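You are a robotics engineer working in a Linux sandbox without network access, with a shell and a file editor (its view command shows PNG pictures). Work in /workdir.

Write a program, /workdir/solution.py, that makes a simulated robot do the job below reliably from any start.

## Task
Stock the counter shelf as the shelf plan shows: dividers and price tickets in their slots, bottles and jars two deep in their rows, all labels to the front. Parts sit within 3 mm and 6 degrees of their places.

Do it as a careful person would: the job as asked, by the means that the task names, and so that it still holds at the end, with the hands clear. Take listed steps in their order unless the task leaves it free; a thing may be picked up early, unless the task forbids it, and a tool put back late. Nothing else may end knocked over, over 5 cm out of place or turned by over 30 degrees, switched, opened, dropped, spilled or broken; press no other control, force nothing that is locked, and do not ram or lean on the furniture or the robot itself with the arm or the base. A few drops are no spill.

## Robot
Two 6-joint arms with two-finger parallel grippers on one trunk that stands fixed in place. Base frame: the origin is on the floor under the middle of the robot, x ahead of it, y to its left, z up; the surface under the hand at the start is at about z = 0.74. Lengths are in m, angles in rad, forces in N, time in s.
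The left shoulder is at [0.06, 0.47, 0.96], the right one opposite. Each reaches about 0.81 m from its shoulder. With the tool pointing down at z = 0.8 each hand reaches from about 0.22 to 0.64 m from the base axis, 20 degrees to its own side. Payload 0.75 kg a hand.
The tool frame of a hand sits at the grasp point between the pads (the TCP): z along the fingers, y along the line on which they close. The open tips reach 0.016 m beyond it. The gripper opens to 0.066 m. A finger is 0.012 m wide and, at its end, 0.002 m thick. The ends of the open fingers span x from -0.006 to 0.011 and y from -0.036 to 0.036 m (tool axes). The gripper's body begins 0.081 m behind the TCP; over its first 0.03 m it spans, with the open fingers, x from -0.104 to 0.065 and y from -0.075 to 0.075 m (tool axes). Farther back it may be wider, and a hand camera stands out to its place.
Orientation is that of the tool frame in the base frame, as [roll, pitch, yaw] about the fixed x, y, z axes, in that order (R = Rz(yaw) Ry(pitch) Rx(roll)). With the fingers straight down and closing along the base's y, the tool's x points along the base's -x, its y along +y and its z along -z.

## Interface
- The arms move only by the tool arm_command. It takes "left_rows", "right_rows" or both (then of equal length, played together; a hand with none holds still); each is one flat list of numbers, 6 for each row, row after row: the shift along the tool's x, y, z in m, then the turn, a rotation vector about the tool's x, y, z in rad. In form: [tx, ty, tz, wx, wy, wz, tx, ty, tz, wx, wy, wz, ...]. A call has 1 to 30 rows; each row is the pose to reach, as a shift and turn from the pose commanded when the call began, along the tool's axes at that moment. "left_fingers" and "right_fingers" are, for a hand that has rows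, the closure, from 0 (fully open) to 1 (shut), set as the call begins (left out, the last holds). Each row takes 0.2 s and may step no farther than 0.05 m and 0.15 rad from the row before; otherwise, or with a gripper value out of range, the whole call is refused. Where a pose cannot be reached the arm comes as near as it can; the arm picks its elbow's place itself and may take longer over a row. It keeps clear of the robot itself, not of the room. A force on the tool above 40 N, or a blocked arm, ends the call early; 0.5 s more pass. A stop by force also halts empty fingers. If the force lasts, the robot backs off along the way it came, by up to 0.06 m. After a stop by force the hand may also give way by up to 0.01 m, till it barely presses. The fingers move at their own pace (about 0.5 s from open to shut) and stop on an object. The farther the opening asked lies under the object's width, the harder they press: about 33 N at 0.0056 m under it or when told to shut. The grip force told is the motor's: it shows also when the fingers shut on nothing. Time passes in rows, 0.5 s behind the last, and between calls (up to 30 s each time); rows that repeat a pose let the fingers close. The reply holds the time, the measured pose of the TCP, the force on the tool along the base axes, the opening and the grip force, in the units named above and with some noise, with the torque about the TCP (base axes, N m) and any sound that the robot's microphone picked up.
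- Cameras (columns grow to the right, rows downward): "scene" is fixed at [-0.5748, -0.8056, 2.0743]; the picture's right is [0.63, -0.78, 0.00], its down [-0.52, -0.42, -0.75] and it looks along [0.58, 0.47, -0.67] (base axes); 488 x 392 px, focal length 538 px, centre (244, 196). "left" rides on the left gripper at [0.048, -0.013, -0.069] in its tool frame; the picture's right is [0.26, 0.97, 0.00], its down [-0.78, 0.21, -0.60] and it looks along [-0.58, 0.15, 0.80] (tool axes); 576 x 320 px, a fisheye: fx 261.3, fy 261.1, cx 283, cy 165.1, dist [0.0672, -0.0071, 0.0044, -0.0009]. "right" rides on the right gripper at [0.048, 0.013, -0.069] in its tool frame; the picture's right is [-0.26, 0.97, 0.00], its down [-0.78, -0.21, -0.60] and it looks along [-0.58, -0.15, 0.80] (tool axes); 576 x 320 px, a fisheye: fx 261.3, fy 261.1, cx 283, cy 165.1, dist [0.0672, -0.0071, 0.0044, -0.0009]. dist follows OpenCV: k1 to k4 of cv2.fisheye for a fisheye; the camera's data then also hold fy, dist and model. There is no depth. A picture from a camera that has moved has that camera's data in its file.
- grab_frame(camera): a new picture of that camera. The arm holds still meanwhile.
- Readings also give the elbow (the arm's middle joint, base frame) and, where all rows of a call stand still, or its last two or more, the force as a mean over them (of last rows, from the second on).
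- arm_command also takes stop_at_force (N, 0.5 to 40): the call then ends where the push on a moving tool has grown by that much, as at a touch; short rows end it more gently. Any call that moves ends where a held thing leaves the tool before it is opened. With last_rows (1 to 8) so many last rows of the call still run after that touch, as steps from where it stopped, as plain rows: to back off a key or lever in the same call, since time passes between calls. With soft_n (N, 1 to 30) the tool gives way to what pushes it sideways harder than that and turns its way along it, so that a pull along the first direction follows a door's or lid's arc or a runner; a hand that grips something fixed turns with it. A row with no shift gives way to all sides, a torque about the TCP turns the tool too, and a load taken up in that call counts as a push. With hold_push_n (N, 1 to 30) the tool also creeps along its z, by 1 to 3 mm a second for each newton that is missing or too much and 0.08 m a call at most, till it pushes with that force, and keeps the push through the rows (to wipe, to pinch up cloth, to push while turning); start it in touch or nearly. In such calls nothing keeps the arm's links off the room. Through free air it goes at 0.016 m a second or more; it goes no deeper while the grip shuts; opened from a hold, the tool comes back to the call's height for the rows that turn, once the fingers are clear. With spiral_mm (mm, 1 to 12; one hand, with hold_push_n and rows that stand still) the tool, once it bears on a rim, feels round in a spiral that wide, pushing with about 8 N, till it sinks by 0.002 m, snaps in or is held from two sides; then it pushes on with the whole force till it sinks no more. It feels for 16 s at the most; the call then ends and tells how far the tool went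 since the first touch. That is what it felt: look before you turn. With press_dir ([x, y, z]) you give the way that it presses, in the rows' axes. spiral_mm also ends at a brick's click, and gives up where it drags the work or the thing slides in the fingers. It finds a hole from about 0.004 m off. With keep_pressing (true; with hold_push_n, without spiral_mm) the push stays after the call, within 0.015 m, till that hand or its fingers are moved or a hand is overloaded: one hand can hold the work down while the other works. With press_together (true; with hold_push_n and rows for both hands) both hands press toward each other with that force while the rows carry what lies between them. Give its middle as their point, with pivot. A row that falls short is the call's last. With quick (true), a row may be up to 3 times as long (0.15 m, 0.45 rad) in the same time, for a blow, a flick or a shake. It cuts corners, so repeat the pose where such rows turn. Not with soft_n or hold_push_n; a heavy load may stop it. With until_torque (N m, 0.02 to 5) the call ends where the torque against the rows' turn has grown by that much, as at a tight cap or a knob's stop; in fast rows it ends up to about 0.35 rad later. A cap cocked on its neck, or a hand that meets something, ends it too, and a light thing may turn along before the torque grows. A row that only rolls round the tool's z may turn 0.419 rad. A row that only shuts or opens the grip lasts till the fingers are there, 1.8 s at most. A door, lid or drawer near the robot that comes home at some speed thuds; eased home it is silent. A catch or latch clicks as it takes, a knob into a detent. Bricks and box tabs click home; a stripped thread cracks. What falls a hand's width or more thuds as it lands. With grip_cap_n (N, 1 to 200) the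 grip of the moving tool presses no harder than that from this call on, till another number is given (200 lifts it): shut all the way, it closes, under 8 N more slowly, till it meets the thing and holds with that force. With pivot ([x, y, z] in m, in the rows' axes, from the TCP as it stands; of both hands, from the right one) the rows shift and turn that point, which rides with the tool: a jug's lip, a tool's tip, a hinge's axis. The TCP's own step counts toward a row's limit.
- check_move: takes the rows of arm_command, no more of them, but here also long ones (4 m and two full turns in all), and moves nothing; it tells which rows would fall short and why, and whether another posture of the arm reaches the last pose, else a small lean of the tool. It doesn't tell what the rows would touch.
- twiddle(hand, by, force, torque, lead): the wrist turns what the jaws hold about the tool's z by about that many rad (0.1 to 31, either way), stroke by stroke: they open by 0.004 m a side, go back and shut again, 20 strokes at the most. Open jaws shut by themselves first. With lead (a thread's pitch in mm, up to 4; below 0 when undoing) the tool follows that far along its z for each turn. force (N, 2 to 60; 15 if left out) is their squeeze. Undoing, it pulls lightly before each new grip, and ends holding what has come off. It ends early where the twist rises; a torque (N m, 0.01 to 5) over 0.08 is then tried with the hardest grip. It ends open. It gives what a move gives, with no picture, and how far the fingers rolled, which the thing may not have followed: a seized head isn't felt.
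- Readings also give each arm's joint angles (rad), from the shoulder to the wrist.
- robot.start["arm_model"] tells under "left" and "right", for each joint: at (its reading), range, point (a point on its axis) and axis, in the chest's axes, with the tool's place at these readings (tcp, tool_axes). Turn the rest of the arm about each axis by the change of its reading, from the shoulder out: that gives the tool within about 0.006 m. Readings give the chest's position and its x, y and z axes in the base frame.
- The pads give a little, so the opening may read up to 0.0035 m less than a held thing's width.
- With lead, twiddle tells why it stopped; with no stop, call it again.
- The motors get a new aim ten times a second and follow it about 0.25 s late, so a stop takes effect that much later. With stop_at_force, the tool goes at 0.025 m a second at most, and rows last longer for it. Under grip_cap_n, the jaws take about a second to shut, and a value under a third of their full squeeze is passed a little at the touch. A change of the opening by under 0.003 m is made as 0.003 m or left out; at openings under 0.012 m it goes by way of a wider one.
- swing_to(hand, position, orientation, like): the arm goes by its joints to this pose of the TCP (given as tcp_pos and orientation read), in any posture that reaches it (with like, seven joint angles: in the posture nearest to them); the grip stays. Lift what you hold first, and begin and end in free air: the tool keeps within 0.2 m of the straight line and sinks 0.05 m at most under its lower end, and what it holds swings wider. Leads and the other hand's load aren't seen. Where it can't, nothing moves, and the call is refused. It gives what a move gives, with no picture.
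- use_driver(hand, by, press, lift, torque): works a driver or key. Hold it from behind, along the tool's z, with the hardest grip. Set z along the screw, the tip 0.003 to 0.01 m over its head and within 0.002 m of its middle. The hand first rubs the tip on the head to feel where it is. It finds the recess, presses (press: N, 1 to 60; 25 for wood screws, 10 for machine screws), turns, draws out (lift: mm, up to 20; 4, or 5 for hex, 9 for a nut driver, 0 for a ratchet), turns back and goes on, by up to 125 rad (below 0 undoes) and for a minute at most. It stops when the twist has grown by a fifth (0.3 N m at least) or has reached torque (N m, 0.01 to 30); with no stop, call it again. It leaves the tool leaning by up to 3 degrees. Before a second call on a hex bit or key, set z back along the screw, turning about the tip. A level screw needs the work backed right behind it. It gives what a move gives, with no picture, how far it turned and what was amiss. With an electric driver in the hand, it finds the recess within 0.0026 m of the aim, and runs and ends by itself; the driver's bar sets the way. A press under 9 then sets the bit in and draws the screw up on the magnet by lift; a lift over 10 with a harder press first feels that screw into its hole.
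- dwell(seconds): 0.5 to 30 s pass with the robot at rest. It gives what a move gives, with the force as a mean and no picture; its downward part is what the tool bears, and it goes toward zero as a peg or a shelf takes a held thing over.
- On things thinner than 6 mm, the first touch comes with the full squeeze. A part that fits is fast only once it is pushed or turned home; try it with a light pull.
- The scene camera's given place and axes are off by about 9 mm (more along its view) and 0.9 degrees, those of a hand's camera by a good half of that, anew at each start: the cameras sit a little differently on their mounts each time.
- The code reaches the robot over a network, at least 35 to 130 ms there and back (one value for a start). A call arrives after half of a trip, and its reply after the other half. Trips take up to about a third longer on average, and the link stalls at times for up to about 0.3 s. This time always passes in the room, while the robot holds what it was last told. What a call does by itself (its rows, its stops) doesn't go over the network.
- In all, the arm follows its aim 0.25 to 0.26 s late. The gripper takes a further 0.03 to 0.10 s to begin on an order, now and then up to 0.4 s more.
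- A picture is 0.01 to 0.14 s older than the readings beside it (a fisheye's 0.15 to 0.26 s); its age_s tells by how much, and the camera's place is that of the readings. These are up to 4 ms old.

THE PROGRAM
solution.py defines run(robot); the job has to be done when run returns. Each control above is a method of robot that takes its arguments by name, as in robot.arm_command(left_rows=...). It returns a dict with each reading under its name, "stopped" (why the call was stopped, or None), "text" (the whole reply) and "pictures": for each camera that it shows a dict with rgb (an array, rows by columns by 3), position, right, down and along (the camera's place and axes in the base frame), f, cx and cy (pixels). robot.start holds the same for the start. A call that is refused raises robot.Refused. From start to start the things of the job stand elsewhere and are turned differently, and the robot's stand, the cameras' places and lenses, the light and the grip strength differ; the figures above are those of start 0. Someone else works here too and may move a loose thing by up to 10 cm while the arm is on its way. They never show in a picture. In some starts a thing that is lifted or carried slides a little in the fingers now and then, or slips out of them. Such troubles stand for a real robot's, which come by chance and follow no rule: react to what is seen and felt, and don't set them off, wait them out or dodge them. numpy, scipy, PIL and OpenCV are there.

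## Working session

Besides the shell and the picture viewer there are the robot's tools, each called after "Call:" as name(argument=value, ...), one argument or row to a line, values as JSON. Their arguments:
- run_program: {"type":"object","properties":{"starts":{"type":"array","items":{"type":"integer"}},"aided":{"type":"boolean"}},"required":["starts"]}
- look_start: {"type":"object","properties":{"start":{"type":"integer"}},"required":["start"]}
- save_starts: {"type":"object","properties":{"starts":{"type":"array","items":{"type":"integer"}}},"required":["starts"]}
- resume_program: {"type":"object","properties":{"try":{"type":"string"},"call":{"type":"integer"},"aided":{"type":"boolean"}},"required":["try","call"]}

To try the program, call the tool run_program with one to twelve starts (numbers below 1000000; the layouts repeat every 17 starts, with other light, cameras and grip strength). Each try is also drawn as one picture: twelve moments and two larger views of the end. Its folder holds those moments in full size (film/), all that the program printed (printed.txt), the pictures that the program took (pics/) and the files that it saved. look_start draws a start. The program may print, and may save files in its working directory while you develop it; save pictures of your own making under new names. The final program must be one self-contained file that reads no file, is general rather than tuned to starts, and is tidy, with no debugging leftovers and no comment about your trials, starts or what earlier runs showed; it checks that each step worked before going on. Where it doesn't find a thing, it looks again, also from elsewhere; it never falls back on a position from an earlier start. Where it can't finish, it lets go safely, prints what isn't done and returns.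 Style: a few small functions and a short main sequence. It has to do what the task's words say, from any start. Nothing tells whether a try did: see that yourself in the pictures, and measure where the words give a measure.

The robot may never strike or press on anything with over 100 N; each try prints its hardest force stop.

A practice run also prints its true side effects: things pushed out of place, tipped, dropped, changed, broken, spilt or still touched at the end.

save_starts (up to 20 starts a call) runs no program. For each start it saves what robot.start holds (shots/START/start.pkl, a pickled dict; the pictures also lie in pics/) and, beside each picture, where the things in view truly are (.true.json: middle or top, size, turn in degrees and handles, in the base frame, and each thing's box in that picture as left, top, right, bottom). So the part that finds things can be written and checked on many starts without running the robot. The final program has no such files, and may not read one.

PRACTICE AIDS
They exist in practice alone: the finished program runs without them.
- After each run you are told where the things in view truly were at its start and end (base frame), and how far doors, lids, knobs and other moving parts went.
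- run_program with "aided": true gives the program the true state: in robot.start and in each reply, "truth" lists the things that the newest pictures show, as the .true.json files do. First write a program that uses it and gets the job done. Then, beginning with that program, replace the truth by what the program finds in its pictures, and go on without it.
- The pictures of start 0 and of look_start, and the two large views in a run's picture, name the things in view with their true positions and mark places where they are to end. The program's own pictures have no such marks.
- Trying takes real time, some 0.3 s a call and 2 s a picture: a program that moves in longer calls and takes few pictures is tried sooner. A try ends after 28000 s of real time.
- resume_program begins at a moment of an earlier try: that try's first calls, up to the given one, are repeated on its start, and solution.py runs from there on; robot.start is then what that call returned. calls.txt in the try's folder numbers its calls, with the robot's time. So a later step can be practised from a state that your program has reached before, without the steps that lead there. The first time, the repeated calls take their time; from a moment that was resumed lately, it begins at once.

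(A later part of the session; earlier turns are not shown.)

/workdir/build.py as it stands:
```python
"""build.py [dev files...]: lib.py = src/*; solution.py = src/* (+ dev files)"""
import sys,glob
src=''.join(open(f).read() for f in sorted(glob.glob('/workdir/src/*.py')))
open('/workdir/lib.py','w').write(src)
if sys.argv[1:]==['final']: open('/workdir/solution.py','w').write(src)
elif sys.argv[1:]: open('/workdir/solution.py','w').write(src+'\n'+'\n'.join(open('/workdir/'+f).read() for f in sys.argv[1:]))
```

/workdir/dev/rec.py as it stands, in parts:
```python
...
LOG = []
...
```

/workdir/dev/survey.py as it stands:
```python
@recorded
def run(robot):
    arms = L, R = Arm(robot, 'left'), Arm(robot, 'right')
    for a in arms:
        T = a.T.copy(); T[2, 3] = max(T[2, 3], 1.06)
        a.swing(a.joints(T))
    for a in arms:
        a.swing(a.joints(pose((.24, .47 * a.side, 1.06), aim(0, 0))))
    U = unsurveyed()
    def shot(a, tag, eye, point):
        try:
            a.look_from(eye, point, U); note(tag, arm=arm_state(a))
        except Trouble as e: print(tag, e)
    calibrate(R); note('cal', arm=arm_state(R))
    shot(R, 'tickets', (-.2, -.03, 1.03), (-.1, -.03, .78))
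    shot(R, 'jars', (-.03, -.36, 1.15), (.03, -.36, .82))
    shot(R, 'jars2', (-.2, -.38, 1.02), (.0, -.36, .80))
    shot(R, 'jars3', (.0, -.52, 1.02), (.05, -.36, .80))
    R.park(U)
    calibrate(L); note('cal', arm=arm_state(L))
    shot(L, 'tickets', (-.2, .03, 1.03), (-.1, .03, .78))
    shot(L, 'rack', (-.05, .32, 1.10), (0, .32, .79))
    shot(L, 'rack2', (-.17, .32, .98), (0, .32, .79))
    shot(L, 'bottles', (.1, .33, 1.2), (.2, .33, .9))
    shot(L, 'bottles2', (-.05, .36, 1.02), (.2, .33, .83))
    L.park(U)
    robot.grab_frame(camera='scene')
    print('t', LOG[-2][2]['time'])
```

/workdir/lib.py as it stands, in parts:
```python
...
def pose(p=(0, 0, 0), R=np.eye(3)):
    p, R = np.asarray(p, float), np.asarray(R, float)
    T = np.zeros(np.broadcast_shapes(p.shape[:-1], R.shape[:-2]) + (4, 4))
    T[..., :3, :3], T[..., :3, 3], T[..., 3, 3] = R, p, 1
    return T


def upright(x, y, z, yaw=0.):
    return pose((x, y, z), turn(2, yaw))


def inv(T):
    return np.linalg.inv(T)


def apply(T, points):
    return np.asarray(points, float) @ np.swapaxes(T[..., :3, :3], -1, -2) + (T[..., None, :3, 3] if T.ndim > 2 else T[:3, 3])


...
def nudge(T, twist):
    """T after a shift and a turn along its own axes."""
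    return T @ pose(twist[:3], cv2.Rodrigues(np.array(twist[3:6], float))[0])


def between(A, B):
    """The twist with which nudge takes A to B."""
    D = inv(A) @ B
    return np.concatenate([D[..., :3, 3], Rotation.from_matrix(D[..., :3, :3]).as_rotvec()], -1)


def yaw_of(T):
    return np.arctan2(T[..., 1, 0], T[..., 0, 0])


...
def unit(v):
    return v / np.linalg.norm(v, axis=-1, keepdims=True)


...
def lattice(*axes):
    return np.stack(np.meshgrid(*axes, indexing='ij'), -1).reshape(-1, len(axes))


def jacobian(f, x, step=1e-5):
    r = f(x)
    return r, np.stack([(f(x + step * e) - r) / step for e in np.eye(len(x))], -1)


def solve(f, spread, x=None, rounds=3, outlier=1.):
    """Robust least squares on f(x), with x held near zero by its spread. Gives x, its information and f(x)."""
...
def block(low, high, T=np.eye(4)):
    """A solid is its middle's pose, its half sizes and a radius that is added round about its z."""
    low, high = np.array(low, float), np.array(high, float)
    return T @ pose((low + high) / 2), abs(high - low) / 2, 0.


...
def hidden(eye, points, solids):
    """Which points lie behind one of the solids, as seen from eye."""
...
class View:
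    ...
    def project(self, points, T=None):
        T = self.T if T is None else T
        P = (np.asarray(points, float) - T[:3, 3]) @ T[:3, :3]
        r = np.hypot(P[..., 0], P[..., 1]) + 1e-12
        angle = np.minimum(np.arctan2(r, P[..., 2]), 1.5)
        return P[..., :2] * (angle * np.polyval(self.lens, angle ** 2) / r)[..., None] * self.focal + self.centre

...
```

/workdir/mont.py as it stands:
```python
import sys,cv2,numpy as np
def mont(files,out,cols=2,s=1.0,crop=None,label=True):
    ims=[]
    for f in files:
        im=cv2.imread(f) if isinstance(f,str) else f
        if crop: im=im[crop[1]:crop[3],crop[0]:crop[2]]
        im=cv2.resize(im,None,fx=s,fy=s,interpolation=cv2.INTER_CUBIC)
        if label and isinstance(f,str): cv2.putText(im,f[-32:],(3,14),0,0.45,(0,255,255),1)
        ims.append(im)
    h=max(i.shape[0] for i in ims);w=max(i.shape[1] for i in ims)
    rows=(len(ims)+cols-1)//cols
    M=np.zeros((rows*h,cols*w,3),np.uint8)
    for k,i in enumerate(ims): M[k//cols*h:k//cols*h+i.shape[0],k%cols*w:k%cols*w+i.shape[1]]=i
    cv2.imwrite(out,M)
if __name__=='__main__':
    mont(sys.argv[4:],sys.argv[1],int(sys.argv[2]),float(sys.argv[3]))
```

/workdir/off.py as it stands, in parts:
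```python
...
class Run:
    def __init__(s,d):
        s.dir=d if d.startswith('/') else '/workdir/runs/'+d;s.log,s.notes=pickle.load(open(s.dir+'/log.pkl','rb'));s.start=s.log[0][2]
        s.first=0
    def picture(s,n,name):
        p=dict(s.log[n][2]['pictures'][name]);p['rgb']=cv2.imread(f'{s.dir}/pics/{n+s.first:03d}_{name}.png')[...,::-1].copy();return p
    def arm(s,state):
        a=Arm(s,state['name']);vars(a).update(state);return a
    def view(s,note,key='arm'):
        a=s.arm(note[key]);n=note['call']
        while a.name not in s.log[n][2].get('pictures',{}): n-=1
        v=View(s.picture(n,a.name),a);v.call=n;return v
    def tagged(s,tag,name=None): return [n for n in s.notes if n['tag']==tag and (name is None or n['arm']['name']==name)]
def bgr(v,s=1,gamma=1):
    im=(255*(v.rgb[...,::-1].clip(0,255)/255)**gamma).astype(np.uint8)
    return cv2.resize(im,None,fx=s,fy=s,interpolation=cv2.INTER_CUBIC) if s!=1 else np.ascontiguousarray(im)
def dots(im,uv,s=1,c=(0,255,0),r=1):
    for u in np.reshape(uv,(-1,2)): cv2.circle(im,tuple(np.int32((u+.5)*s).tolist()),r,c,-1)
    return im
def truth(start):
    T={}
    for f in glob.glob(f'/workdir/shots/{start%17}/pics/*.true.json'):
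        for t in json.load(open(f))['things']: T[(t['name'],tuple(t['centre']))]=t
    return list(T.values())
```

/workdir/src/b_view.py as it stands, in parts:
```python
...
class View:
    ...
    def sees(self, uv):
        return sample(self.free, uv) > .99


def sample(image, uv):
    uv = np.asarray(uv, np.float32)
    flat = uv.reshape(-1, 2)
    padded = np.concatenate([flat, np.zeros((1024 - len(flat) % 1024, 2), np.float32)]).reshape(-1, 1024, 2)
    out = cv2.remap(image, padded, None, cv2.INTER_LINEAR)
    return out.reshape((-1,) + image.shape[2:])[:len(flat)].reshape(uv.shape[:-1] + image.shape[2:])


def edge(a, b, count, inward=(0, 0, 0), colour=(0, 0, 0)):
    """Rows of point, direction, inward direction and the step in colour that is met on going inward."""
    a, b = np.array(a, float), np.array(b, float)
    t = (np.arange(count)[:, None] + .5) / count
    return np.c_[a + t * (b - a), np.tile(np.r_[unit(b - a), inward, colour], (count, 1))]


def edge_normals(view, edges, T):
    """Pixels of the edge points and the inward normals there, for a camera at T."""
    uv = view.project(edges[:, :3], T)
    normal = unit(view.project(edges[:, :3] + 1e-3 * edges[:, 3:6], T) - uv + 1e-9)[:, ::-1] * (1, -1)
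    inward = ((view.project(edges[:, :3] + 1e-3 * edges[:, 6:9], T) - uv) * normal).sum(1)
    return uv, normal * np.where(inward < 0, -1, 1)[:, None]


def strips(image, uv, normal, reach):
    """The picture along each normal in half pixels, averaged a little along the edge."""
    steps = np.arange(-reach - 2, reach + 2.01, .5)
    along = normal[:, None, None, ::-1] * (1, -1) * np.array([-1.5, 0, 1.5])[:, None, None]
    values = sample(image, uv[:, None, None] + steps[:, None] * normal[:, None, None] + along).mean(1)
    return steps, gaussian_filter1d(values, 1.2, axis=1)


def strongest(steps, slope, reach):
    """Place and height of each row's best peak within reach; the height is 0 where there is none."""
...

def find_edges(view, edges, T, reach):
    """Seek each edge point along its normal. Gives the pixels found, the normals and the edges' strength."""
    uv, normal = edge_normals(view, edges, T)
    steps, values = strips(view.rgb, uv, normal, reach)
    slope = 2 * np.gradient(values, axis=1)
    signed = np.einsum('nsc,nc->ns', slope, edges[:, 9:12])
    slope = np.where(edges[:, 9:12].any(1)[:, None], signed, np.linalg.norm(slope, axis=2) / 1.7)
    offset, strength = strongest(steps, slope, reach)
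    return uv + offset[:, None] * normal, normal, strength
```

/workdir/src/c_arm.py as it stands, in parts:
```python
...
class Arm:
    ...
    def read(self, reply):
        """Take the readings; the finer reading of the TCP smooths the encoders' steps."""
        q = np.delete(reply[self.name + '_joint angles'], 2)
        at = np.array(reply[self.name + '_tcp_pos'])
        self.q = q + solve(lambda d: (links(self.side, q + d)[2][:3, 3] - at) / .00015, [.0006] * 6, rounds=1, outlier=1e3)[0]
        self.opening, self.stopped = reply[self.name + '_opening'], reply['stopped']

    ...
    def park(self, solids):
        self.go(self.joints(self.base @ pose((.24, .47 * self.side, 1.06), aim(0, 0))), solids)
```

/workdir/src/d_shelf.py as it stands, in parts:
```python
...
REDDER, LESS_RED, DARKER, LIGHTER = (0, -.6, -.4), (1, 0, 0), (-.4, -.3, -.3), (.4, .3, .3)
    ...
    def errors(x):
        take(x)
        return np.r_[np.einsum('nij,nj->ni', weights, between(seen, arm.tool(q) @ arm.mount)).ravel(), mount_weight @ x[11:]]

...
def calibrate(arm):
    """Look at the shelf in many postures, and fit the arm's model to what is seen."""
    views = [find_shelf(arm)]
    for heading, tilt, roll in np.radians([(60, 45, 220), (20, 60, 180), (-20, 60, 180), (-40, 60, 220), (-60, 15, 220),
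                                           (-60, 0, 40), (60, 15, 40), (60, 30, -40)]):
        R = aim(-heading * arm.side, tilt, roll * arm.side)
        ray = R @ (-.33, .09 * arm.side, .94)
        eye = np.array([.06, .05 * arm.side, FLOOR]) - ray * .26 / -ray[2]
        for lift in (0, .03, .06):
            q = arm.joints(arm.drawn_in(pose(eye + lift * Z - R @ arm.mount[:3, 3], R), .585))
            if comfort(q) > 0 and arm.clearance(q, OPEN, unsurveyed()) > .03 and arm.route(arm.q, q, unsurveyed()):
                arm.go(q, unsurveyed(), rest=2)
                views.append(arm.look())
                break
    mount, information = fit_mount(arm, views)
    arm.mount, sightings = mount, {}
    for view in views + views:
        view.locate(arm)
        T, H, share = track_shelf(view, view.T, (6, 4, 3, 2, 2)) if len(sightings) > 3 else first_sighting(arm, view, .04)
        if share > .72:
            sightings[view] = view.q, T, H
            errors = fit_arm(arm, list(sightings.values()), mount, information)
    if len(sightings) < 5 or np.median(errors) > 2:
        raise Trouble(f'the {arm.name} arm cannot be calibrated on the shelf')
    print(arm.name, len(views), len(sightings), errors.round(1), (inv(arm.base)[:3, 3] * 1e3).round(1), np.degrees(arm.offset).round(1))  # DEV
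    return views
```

View /workdir/tmp/a.png

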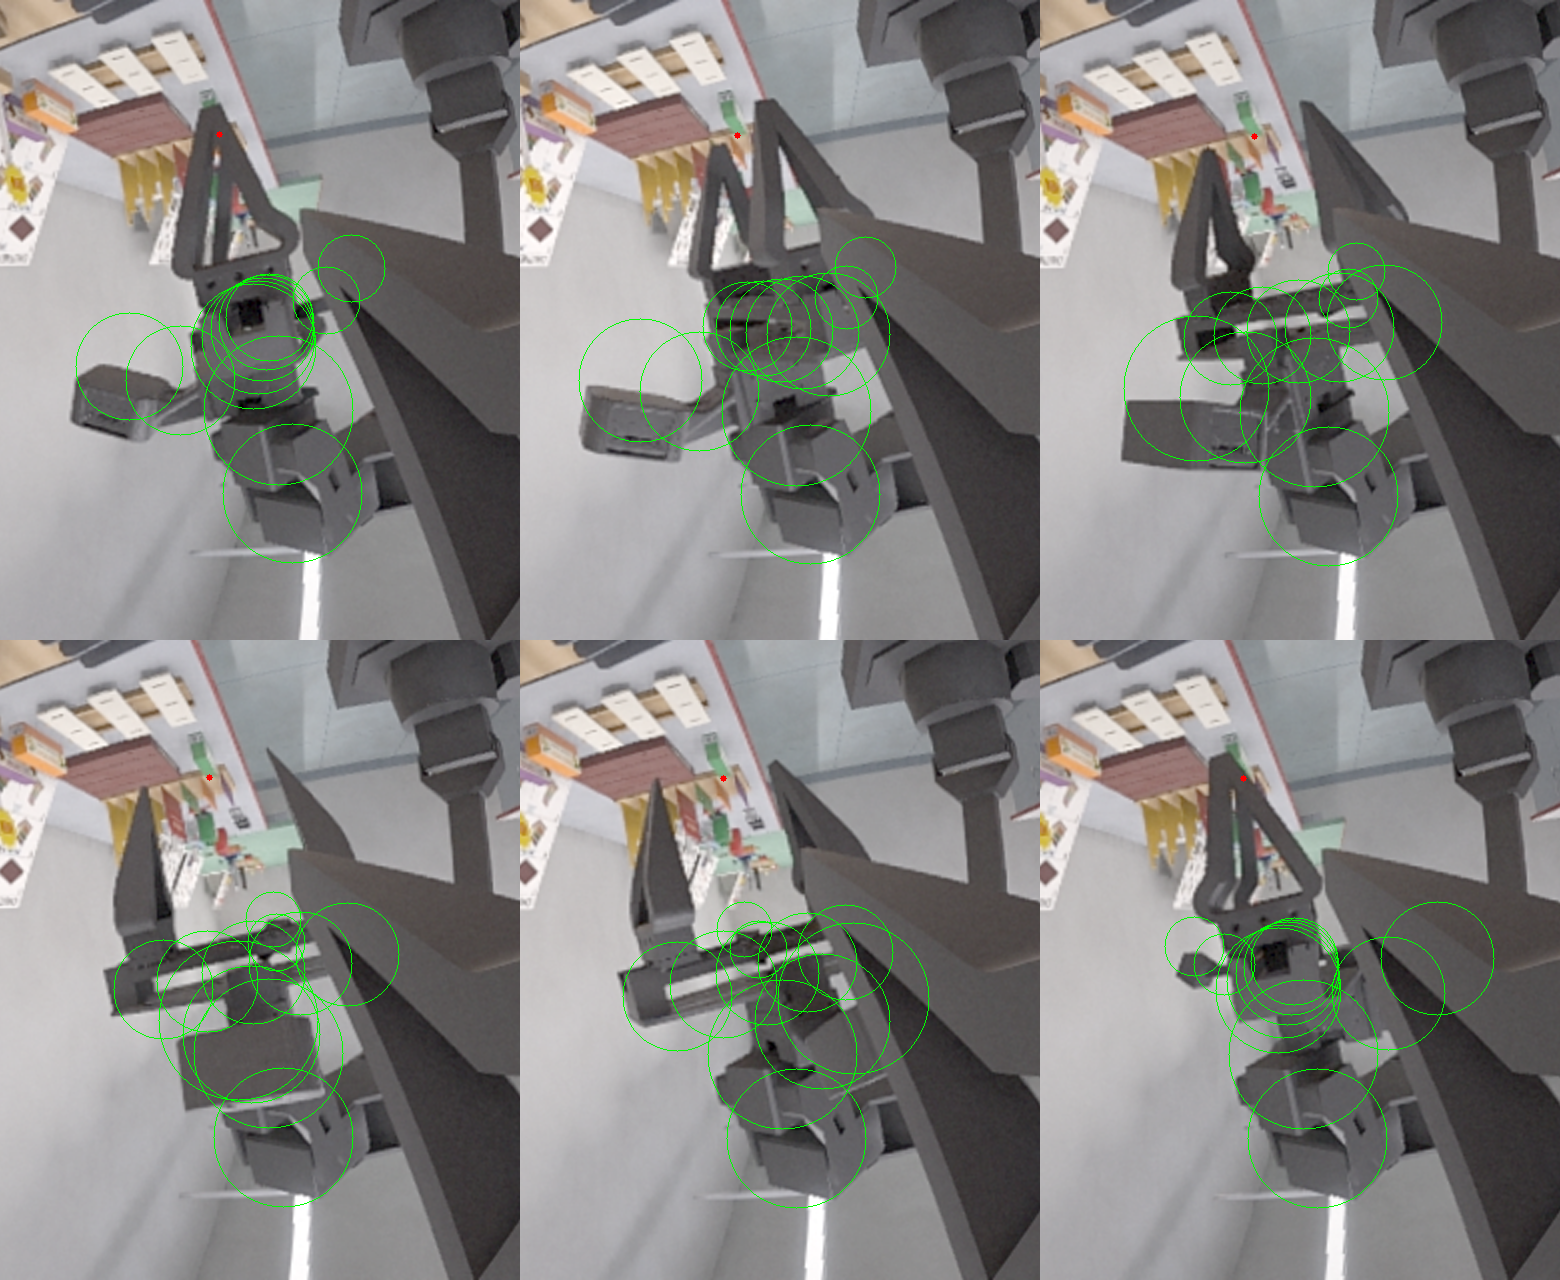

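```bash
cd /workdir && ls runs/007_start20/pics | grep png | tr '\n' ' '; python3 - <<'E'
from off import *
r=Run('007_start20')
print([(i,l[0][:5]) for i,l in enumerate(r.log) if l[0]!='arm_command'])
E
du -sh runs/007_start20; head -12 runs/007_start20/calls.txt
```

```text
000_left.png 000_right.png 000_scene.png 008_right.png 012_right.png 017_right.png 019_right.png 022_right.png 024_right.png 028_right.png 031_right.png 033_right.png 036_right.png 038_right.png 041_right.png 044_right.png 049_left.png 053_left.png 057_left.png 060_left.png 062_left.png 064_left.png 068_left.png 070_left.png 073_left.png 075_left.png 078_left.png 080_left.png 083_left.png 085_left.png 088_scene.png [(0, 'start'), (1, 'swing'), (2, 'swing'), (3, 'swing'), (4, 'swing'), (5, 'swing'), (7, 'grab_'), (10, 'grab_'), (13, 'grab_'), (15, 'grab_'), (17, 'grab_'), (19, 'grab_'), (22, 'grab_'), (24, 'grab_'), (26, 'grab_'), (28, 'grab_'), (30, 'grab_'), (32, 'grab_'), (34, 'grab_'), (36, 'swing'), (38, 'grab_'), (41, 'grab_'), (44, 'grab_'), (46, 'grab_'), (48, 'grab_'), (50, 'grab_'), (53, 'grab_'), (55, 'grab_'), (57, 'grab_'), (59, 'grab_'), (61, 'grab_'), (63, 'grab_'), (65, 'grab_'), (67, 'grab_'), (69, 'grab_')]
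13M	runs/007_start20
1 0.8 s swing_to
2 1.8 s swing_to
3 3.4 s swing_to
4 5.5 s swing_to
5 7.9 s swing_to
6 8.6 s arm_command
7 8.7 s grab_frame
8 15.8 s arm_command
9 20.1 s arm_command
10 20.2 s grab_frame
11 26.8 s arm_command
12 32.0 s arm_command
```

```bash
cd /workdir && python3 - <<'E'
s=open('off.py').read()
s=s.replace("        s.first=0\n","""        files=sorted([f for f in glob.glob(s.dir+'/pics/*.png') if not os.path.basename(f).startswith('000')],key=lambda f:int(os.path.basename(f).split('_')[0]))
        calls=[i for i,l in enumerate(s.log) if l[0]=='grab_frame'];s.files=dict(zip(calls[::-1],files[::-1]))
""").replace("cv2.imread(f'{s.dir}/pics/{n+s.first:03d}_{name}.png')","cv2.imread(s.files[n])")
open('off.py','w').write(s)
E
rm tmp/a.png; python3 - <<'E'
from off import *
r=Run('007_start20')
mont([bgr(r.view(n)) for n in r.notes if n['tag']!='cal'],'tmp/a.png',3,1)
E
```

```text
(no output)
```

View /workdir/tmp/a.png

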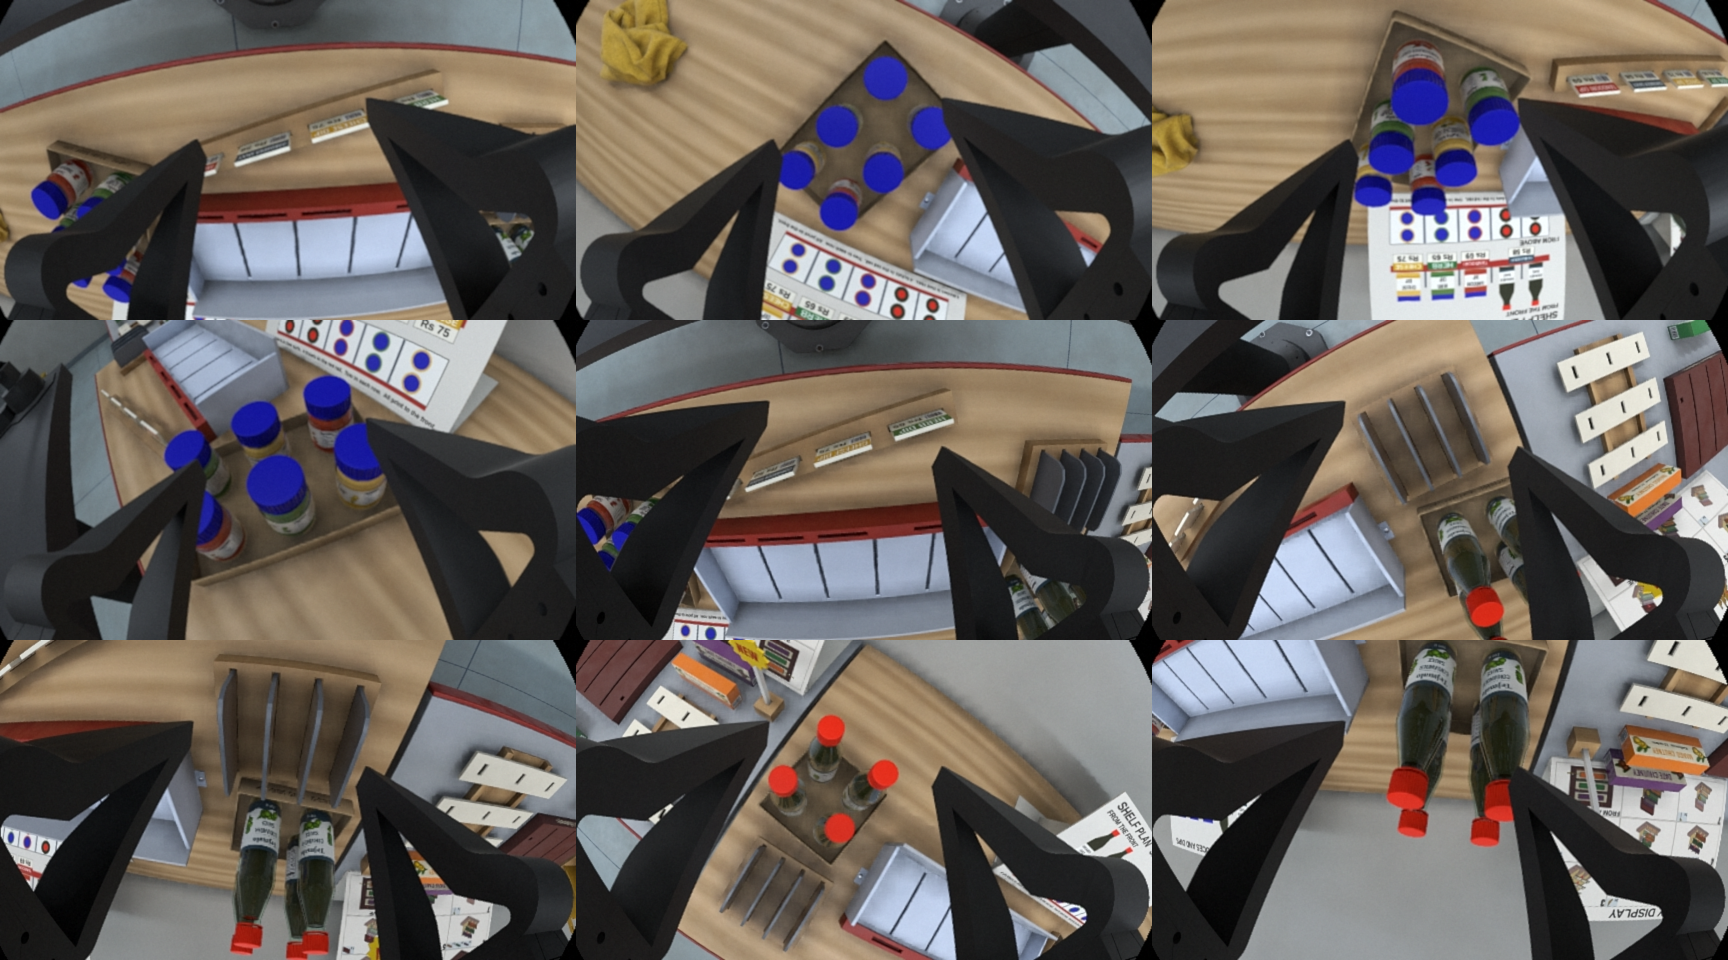

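```bash
cd /workdir && cat >> off.py <<'E'
def true_base(r):
    l,rr=[r.arm(r.tagged('cal',h)[-1]['arm']).shoulder for h in('left','right')]
    d=l-rr;yaw=np.arctan2(d[1],d[0])-np.pi/2;m=(l+rr)/2
    return upright(m[0],m[1],0,yaw)@pose((-.06,0,0))
def things(r,start,word):
    B=true_base(r);return [(t,B@upright(*t['centre'],np.radians(t['yaw']))) for t in truth(start) if word in t['name']]
def zoom(v,P,f=900,w=500,h=400,gamma=.7):
    "upright pinhole picture toward P; returns image and a projector"
    e=v.T[:3,3];z=unit(np.array(P)-e);x=np.cross(z,Z) if abs(z[2])<.97 else np.cross(z,X)*-1;x=unit(x);R=np.c_[x,np.cross(z,x),z]
    g=np.stack(np.meshgrid((np.arange(w)-w/2)/f,(np.arange(h)-h/2)/f),-1);g=np.concatenate([g,np.ones((h,w,1))],-1)@R.T
    uv=v.project(e+g).astype(np.float32);im=cv2.remap(bgr(v,1,gamma),uv,None,cv2.INTER_CUBIC)
    def pr(Q):
        Q=(np.asarray(Q)-e)@R;return Q[...,:2]/Q[...,2:]*f+(w/2,h/2)
    return im,pr
E
python3 - <<'E'
from off import *
ims=[]
for s in(19,20,28):
    r=Run(f'007_start{s}');B=true_base(r);print(s,inv(B)[:3,3],np.degrees(yaw_of(B)),np.linalg.norm(r.arm(r.tagged('cal','left')[0]['arm']).shoulder-r.arm(r.tagged('cal','right')[0]['arm']).shoulder))
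    for tag,word,f in(('rack2','divider',700),('tickets','ticket',1000)):
        v=r.view(r.tagged(tag,'left')[0]);th=things(r,s,word)
        im,pr=zoom(v,np.mean([T[:3,3] for t,T in th[:3]],0),f,600,450)
        for t,T in th: dots(im,pr(apply(T,lattice((-.5,.5),(-.5,.5),(.5,))*t['size'])),1,(0,0,255),2)
        ims.append(im)
mont(ims[::2]+ims[1::2],'tmp/a.png',3,1)
E
```

```text
19 [ 0.4276 -0.1227  0.    ] -0.2523370035000492 0.9384612650181383
20 [0.4317 0.069  0.    ] 0.7037117201972061 0.9364520060476738
28 [0.5323 0.0312 0.    ] -0.43975117700741556 0.9399336895299701
```

View /workdir/tmp/a.png

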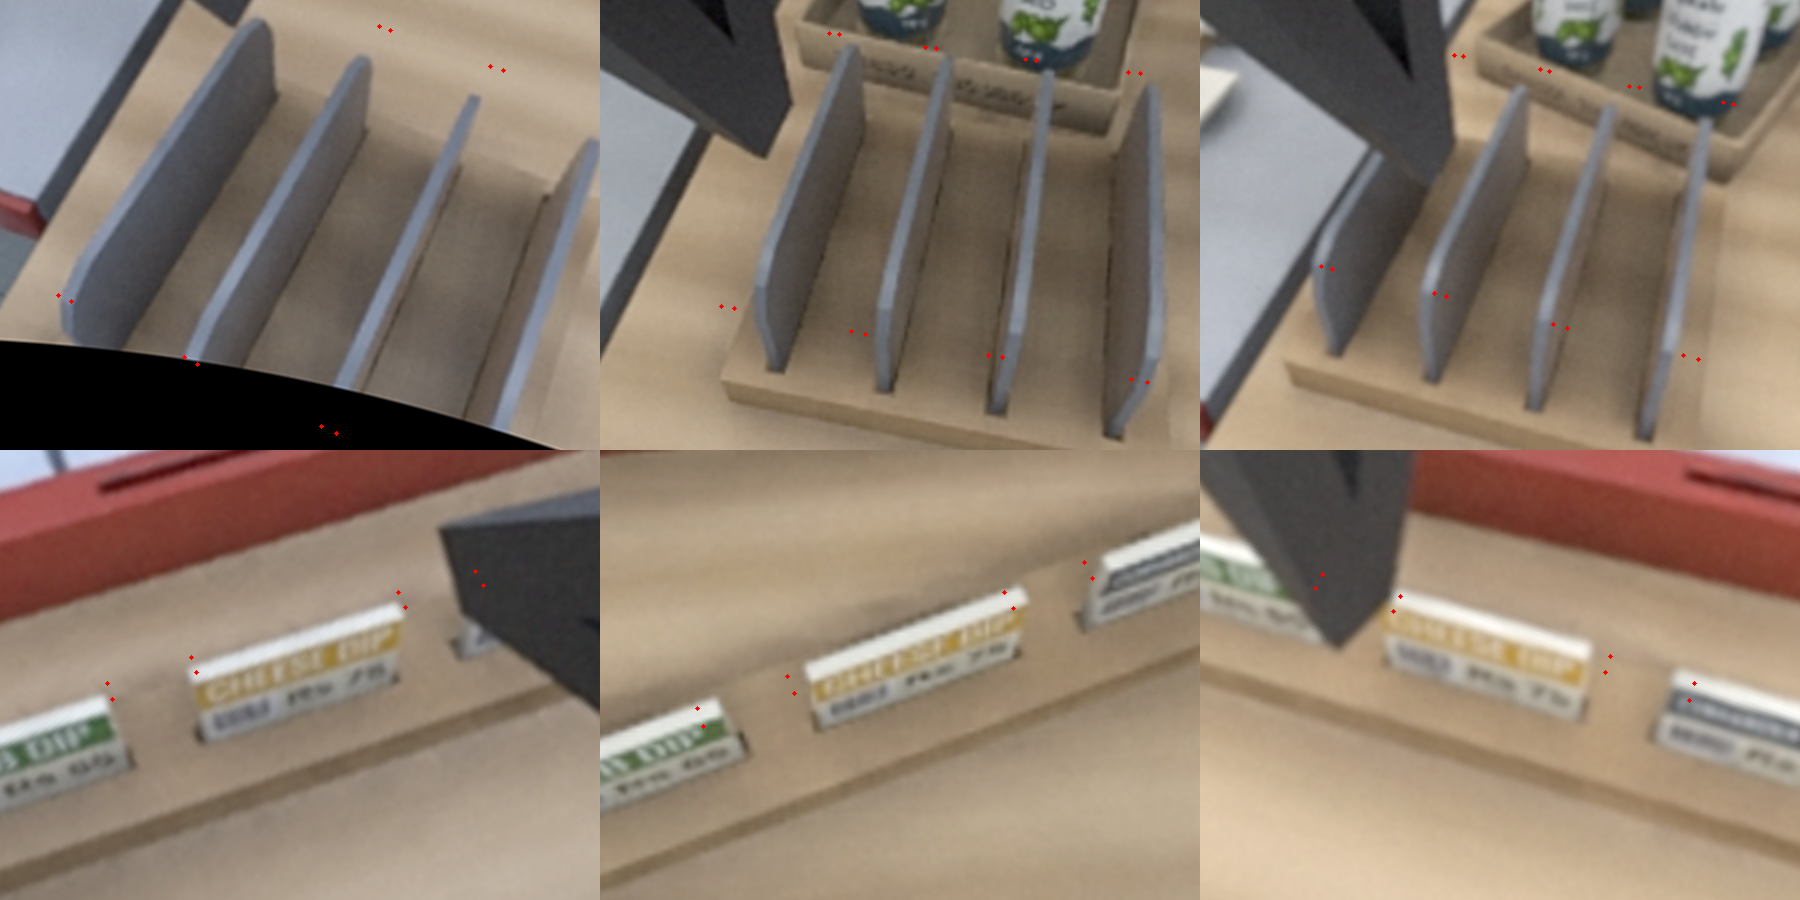

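```bash
cd /workdir && cat > src/e_things.py <<'E'
# ---------------------------------------------------------------- the goods

class Thing:
    """One of the goods. T is the pose of the middle of its top; its print faces its own -y."""
    STANDING = (.005, .005, .0007, .01, .004, .1)

    def __init__(self, T, name=None):
        self.T, self.name = T, name

    def __str__(self):
        return ' '.join(filter(None, (self.name, type(self).__name__.lower())))

    def visible_edges(self, view, T, solids):
        camera = inv(T) @ view.T
        edges = self.edges(camera[:3, 3])
        seen = view.sees(view.project(edges[:, :3], camera)) & ~hidden(view.T[:3, 3], apply(T, edges[:, :3]), solids)
        return edges[seen]

    def search(self, views, twists, solids=()):
        """The pose, among these nudges of the present one, whose edges show most strongly."""
        score = 0
        for view in views:
            edges = self.visible_edges(view, self.T, solids)
            uv, normal = edge_normals(view, edges, inv(self.T) @ view.T)
            J = jacobian(lambda x: (view.project(edges[:, :3], inv(nudge(self.T, x)) @ view.T) * normal).sum(1), np.zeros(6))[1]
            steps, slope = edge_slopes(view, edges, uv, normal, 40)
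            slope = np.sqrt(slope.clip(0, 25)) * view.sees(uv[:, None] + steps[:, None] * normal[:, None])
            at = np.rint((twists @ J.T - steps[0]) * 2).astype(int).clip(0, len(steps) - 1)
            score = score + slope[np.arange(len(edges)), at].sum(1)
        return nudge(self.T, twists[np.argmax(score)])

    def track(self, views, solids=(), spread=STANDING, reaches=(4, 3, 2, 2), start=None):
        """Fit the pose to the edges in the views. Gives it, its covariance and the share of edges that agree."""
        x = None if start is None else between(self.T, start)
        for reach in reaches:
            T, found, count = self.T if x is None else nudge(self.T, x), [], 0
            for view in views:
                edges = self.visible_edges(view, T, solids)
                uv, normal, strength = find_edges(view, edges, inv(T) @ view.T, reach)
                good = (strength > 2.5) & view.sees(uv)
                found.append((view, edges[good, :3], uv[good], normal[good]))
                count += len(edges)
            x, H, r = solve(lambda x: np.concatenate([((view.project(P, inv(nudge(self.T, x)) @ view.T) - uv) * normal).sum(1)
                                                      for view, P, uv, normal in found]) * 3 / reach, spread, x)
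        return nudge(self.T, x), inv(H), (abs(r) < 1.8).sum() / max(count, 20)


class Plate(Thing):
    """A flat part: LENGTH along its x, THICK along its y."""

    def solids(self, T=None):
        half = self.LENGTH / 2, self.THICK / 2
        return [block((-half[0], -half[1], -self.HEIGHT), (*half, 0), self.T if T is None else T)]

    def outline(self):
        """Corners (x, 0, z), clockwise as seen from the front."""
        arc = np.linspace(0, np.pi / 2, 4 if self.ROUND else 1)
        right = np.c_[self.LENGTH / 2 - self.ROUND * (1 - np.sin(arc)), 0 * arc, -self.ROUND * (1 - np.cos(arc))]
        right = np.vstack([right, (self.LENGTH / 2, 0, -self.HEIGHT)])
        return np.vstack([right[::-1] * (-1, 1, 1), right])

    def edges(self, eye):
        corners, out = self.outline(), []
        ahead = np.roll(corners, -1, 0)
        normals = np.cross(unit(ahead - corners), Y)
        facing = ((eye - corners) * normals).sum(1) > 0
        for k, (a, b, normal) in enumerate(zip(corners, ahead, normals)):
            count = int(np.linalg.norm(b - a) / .005) + 1
            for side in (1, -1):
                shift, face_shows = Y * side * self.THICK / 2, side * eye[1] > self.THICK / 2
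                if face_shows and facing[k]:
                    out.append(edge(a + shift, b + shift, count, -side * Y, LIGHTER if normal[2] > .7 else (0, 0, 0)))
                elif face_shows or facing[k]:
                    out.append(edge(a + shift, b + shift, count, -normal if face_shows else -side * Y))
            if facing[k] != facing[k - 1]:
                out.append(edge(a - Y * self.THICK / 4, a + Y * self.THICK / 4, 3, -normal - normals[k - 1]))
        return np.vstack(out)

    @classmethod
    def candidates(cls, view, middle, span):
        """Poses, best first, at which the view shows a strip like this part's top edge."""
        size, gap = int(span * 2000), int(cls.THICK * 1000) + 1
        length = int((cls.LENGTH - cls.ROUND) * 1000)
        grid = lattice(np.arange(size), np.arange(size), [0])[:, [1, 0, 2]] / 1000 + (middle[0] - span, middle[1] - span, cls.STORED)
        uv = view.project(grid).reshape(size, size, 2)
        top, free = sample(cls.shade(view.rgb + 10), uv), sample(view.free, uv)
        found = []
        for yaw in np.arange(-90, 90, 1.5):
            M = cv2.getRotationMatrix2D((size / 2, size / 2), yaw, 1)
            image = cv2.blur(cv2.warpAffine(top, M, (size, size), borderMode=cv2.BORDER_REPLICATE), (5, 3))
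            ridge = np.minimum(image - np.roll(image, gap, 0), image - np.roll(image, -gap, 0)).clip(-.05, .15) / .15
            ridge *= cv2.erode(cv2.warpAffine(free, M, (size, size)), np.ones((2 * gap + 1, 1)))
            beyond = cv2.blur(ridge, (14, 1)).clip(0)
            score = cv2.blur(ridge, (length, 1)) - .3 * (np.roll(beyond, length // 2 + 14, 1) + np.roll(beyond, -length // 2 - 14, 1))
            for v, u in np.argwhere((score > .35) & (score == cv2.dilate(score, np.ones((15, 31))))):
                xy = cv2.invertAffineTransform(M) @ (u, v, 1) / 1000 + middle[:2] - span
                found.append((score[v, u], upright(*xy, cls.STORED, np.radians(yaw))))
        out = []
        for _, T in sorted(found, key=lambda f: -f[0]):
            if all((abs(between(other, T)[:2]) > (.8 * cls.LENGTH, .015)).any() for other in out):
                out.append(T)
        return out


class Divider(Plate):
    LENGTH, THICK, HEIGHT, ROUND, STORED = .124, .004, .064, .014, .810

    @staticmethod
    def shade(rgb):
        return np.log(rgb[..., 2]) - .6 * np.log(rgb[..., 0])


class Ticket(Plate):
    LENGTH, THICK, HEIGHT, ROUND, STORED = .060, .005, .048, 0, .796

    @staticmethod
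    def shade(rgb):
        return .6 * np.log(rgb.min(2))


E
python3 - <<'E'
s=open('/workdir/src/b_view.py').read()
s=s[:s.index('def find_edges(')]+'''def edge_slopes(view, edges, uv, normal, reach):
    """The step in colour along each normal: of the kind that the edge names, or of any kind if it names none."""
    steps, values = strips(view.rgb, uv, normal, reach)
    slope = 2 * np.gradient(values, axis=1)
    named = np.einsum('nsc,nc->ns', slope, edges[:, 9:12])
    return steps, np.where(edges[:, 9:12].any(1)[:, None], named, np.linalg.norm(slope, axis=2) / 1.7)


def find_edges(view, edges, T, reach):
    """Seek each edge point along its normal. Gives the pixels found, the normals and the edges' strength."""
    uv, normal = edge_normals(view, edges, T)
    offset, strength = strongest(*edge_slopes(view, edges, uv, normal, reach), reach)
    return uv + offset[:, None] * normal, normal, strength


'''
open('/workdir/src/b_view.py','w').write(s)
E
python3 build.py; cat > tmp/t3.py <<'E'
import sys;sys.path.insert(0,'/workdir')
from off import *
import time
np.set_printoptions(precision=1)
ims=[]
for s in(19,20,28):
    r=Run(f'007_start{s}');B=true_base(r)
    for cls,tags,word,mid in((Divider,('rack','rack2','bottles'),'divider',(0,.32)),(Ticket,('tickets',),'ticket',(-.1,0))):
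        th=things(r,s,word);views=[r.view(n) for t in tags for n in r.tagged(t)]
        for v in views:
            t0=time.time();C=cls.candidates(v,np.array(mid),.22);out=[];im=bgr(v,2)
            for T in C[:8]:
                p=cls(T);others=[x for o in C[:4] if o is not T for x in cls(o).solids()]+[block((-.5,-.8,.7),(.5,.8,.760))]
                T2,cov,share=p.track([v],others);e=min((between(t,T2@upright(0,0,0,k)) for _,t in th for k in(0,np.pi)),key=lambda e:np.linalg.norm(e[:2])+abs(e[5])*.01)
                out.append('(%.1f %.1f %.1f|%.2f)'%(e[0]*1e3,e[1]*1e3,np.degrees(e[5]),share) if np.linalg.norm(e[:2])<.02 else 'FALSE %.2f'%share)
                dots(im,v.project(apply(T2,p.visible_edges(v,T2,others)[:,:3])),2)
            print(s,word,v.call,' '.join(out),'%.1fs'%(time.time()-t0))
            c=np.int32(v.project(np.mean([t[:3,3] for _,t in th],0))*2);x0=np.clip(c[0]-300,0,552);y0=np.clip(c[1]-200,0,240)
            if v is views[1]: ims.append(im[y0:y0+400,x0:x0+600])
mont(ims[::2]+ims[1::2],'/workdir/tmp/a.png',3,1)
E
export OMP_NUM_THREADS=1 OPENBLAS_NUM_THREADS=1; python3 tmp/t3.py
```

```text
19 divider 61 (-4.0 1.5 0.8|0.64) (-5.0 2.3 0.5|0.85) (5.0 2.2 0.5|0.62) FALSE 0.83 FALSE 0.62 (-5.6 2.1 0.1|0.72) FALSE 0.36 0.5s
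19 divider 63 (-5.8 2.0 0.5|0.95) (-5.1 2.1 0.6|0.81) (-4.4 2.2 0.9|0.89) FALSE 0.59 (-5.0 1.1 0.6|0.82) FALSE 0.59 FALSE 0.77 FALSE 0.52 0.6s
19 divider 65 (2.1 1.6 0.8|0.69) (-3.2 1.2 0.6|0.57) FALSE 0.37 FALSE 0.40 (19.6 1.3 1.1|0.37) FALSE 0.21 FALSE 0.47 0.5s
19 ticket 28 (-1.1 -2.7 0.0|0.85) FALSE 0.51 FALSE 0.67 FALSE 0.51 FALSE 0.62 (-0.5 -1.9 -0.1|0.91) (-1.7 -2.9 0.1|0.74) FALSE 0.17 0.6s
19 ticket 59 (-1.9 -2.9 0.0|0.85) (-1.5 -2.7 0.2|0.81) FALSE 0.53 FALSE 0.55 FALSE 0.57 FALSE 0.51 FALSE 0.42 FALSE 0.13 0.6s
20 divider 61 (3.3 -6.7 -1.2|0.76) (6.2 -6.8 -0.8|0.92) (5.4 -6.8 -1.0|0.58) (4.2 -6.7 -1.3|0.64) FALSE 0.31 FALSE 0.55 FALSE 0.54 FALSE 0.43 0.6s
20 divider 63 (4.4 -6.2 -1.4|0.85) (4.4 -6.1 -1.2|0.76) (5.4 -6.0 -0.9|0.82) (5.7 -5.9 -0.8|0.86) FALSE 0.41 FALSE 0.66 FALSE 0.55 FALSE 0.49 0.6s
20 divider 65 (7.2 -6.4 -1.1|0.55) (6.8 -6.7 -1.3|0.57) (8.4 -6.6 -1.0|0.55) (7.8 -6.6 -0.9|0.55) FALSE 0.48 FALSE 0.37 FALSE 0.27 FALSE 0.45 0.5s
20 ticket 28 (5.4 -0.3 -0.9|0.85) FALSE 0.58 FALSE 0.45 (13.7 0.6 -1.3|0.68) FALSE 0.15 FALSE 0.58 FALSE 0.50 FALSE 0.45 0.5s
20 ticket 59 (4.7 0.8 -1.3|0.89) (5.3 1.8 -1.3|0.89) (5.2 -0.6 -0.8|0.85) FALSE 0.54 FALSE 0.55 FALSE 0.59 FALSE 0.25 FALSE 0.41 0.6s
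28 divider 62 (-3.4 7.3 0.4|0.62) (-4.0 6.8 0.7|0.81) (-3.4 6.9 0.8|0.81) (-1.8 6.7 1.0|0.55) FALSE 0.37 FALSE 0.37 FALSE 0.45 FALSE 0.26 0.6s
28 divider 64 (-3.4 6.7 0.9|0.80) (-2.6 6.6 0.9|0.92) (-3.0 6.6 0.3|0.76) FALSE 0.62 FALSE 0.40 FALSE 0.40 FALSE 0.60 FALSE 0.29 0.6s
28 divider 66 (0.7 9.0 1.0|0.57) (1.4 8.4 0.8|0.69) (-0.0 8.1 0.8|0.61) FALSE 0.29 0.5s
28 ticket 29 (-5.8 2.1 -0.2|0.98) FALSE 0.62 FALSE 0.60 FALSE 0.60 FALSE 0.55 (-4.5 2.0 0.1|0.89) FALSE 0.70 FALSE 0.53 0.6s
28 ticket 60 (-5.1 3.0 0.2|0.92) FALSE 0.51 FALSE 0.49 (-5.7 1.9 -0.1|0.93) FALSE 0.52 FALSE 0.31 (-5.3 -9.4 1.7|0.45) FALSE 0.30 0.6s
```

```bash
cd /workdir && python3 - <<'E'
s=open('dev/survey.py').read()
s=s.replace("    R.park(U)\n","    shot(R, 'jars4', (-.08, -.52, .93), (.0, -.37, .79))\n    shot(R, 'jars5', (-.19, -.35, .92), (-.02, -.35, .79))\n    shot(R, 'jars6', (-.14, -.2, .93), (-.0, -.35, .79))\n    shot(R, 'tickets2', (-.26, -.05, .93), (-.1, -.05, .78))\n    R.park(U)\n")
s=s.replace("    L.park(U)\n","    shot(L, 'bottles3', (-.06, .33, .92), (.16, .33, .81))\n    shot(L, 'bottles4', (.0, .12, .93), (.18, .31, .81))\n    shot(L, 'tickets2', (-.26, .05, .93), (-.1, .05, .78))\n    L.park(U)\n")
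s=s.replace("    print('t', LOG[-2][2]['time'])\n","")
open('dev/survey.py','w').write(s)
s=open('src/d_shelf.py').read()
s=s.replace("print(arm.name, len(views), len(sightings), errors.round(1), (inv(arm.base)[:3, 3] * 1e3).round(1), np.degrees(arm.offset).round(1))","print(arm.name[0], len(sightings), errors.max().round(1), end=' ')")
open('src/d_shelf.py','w').write(s)
E
python3 build.py dev/rec.py dev/survey.py
```

```text
(no output)
```

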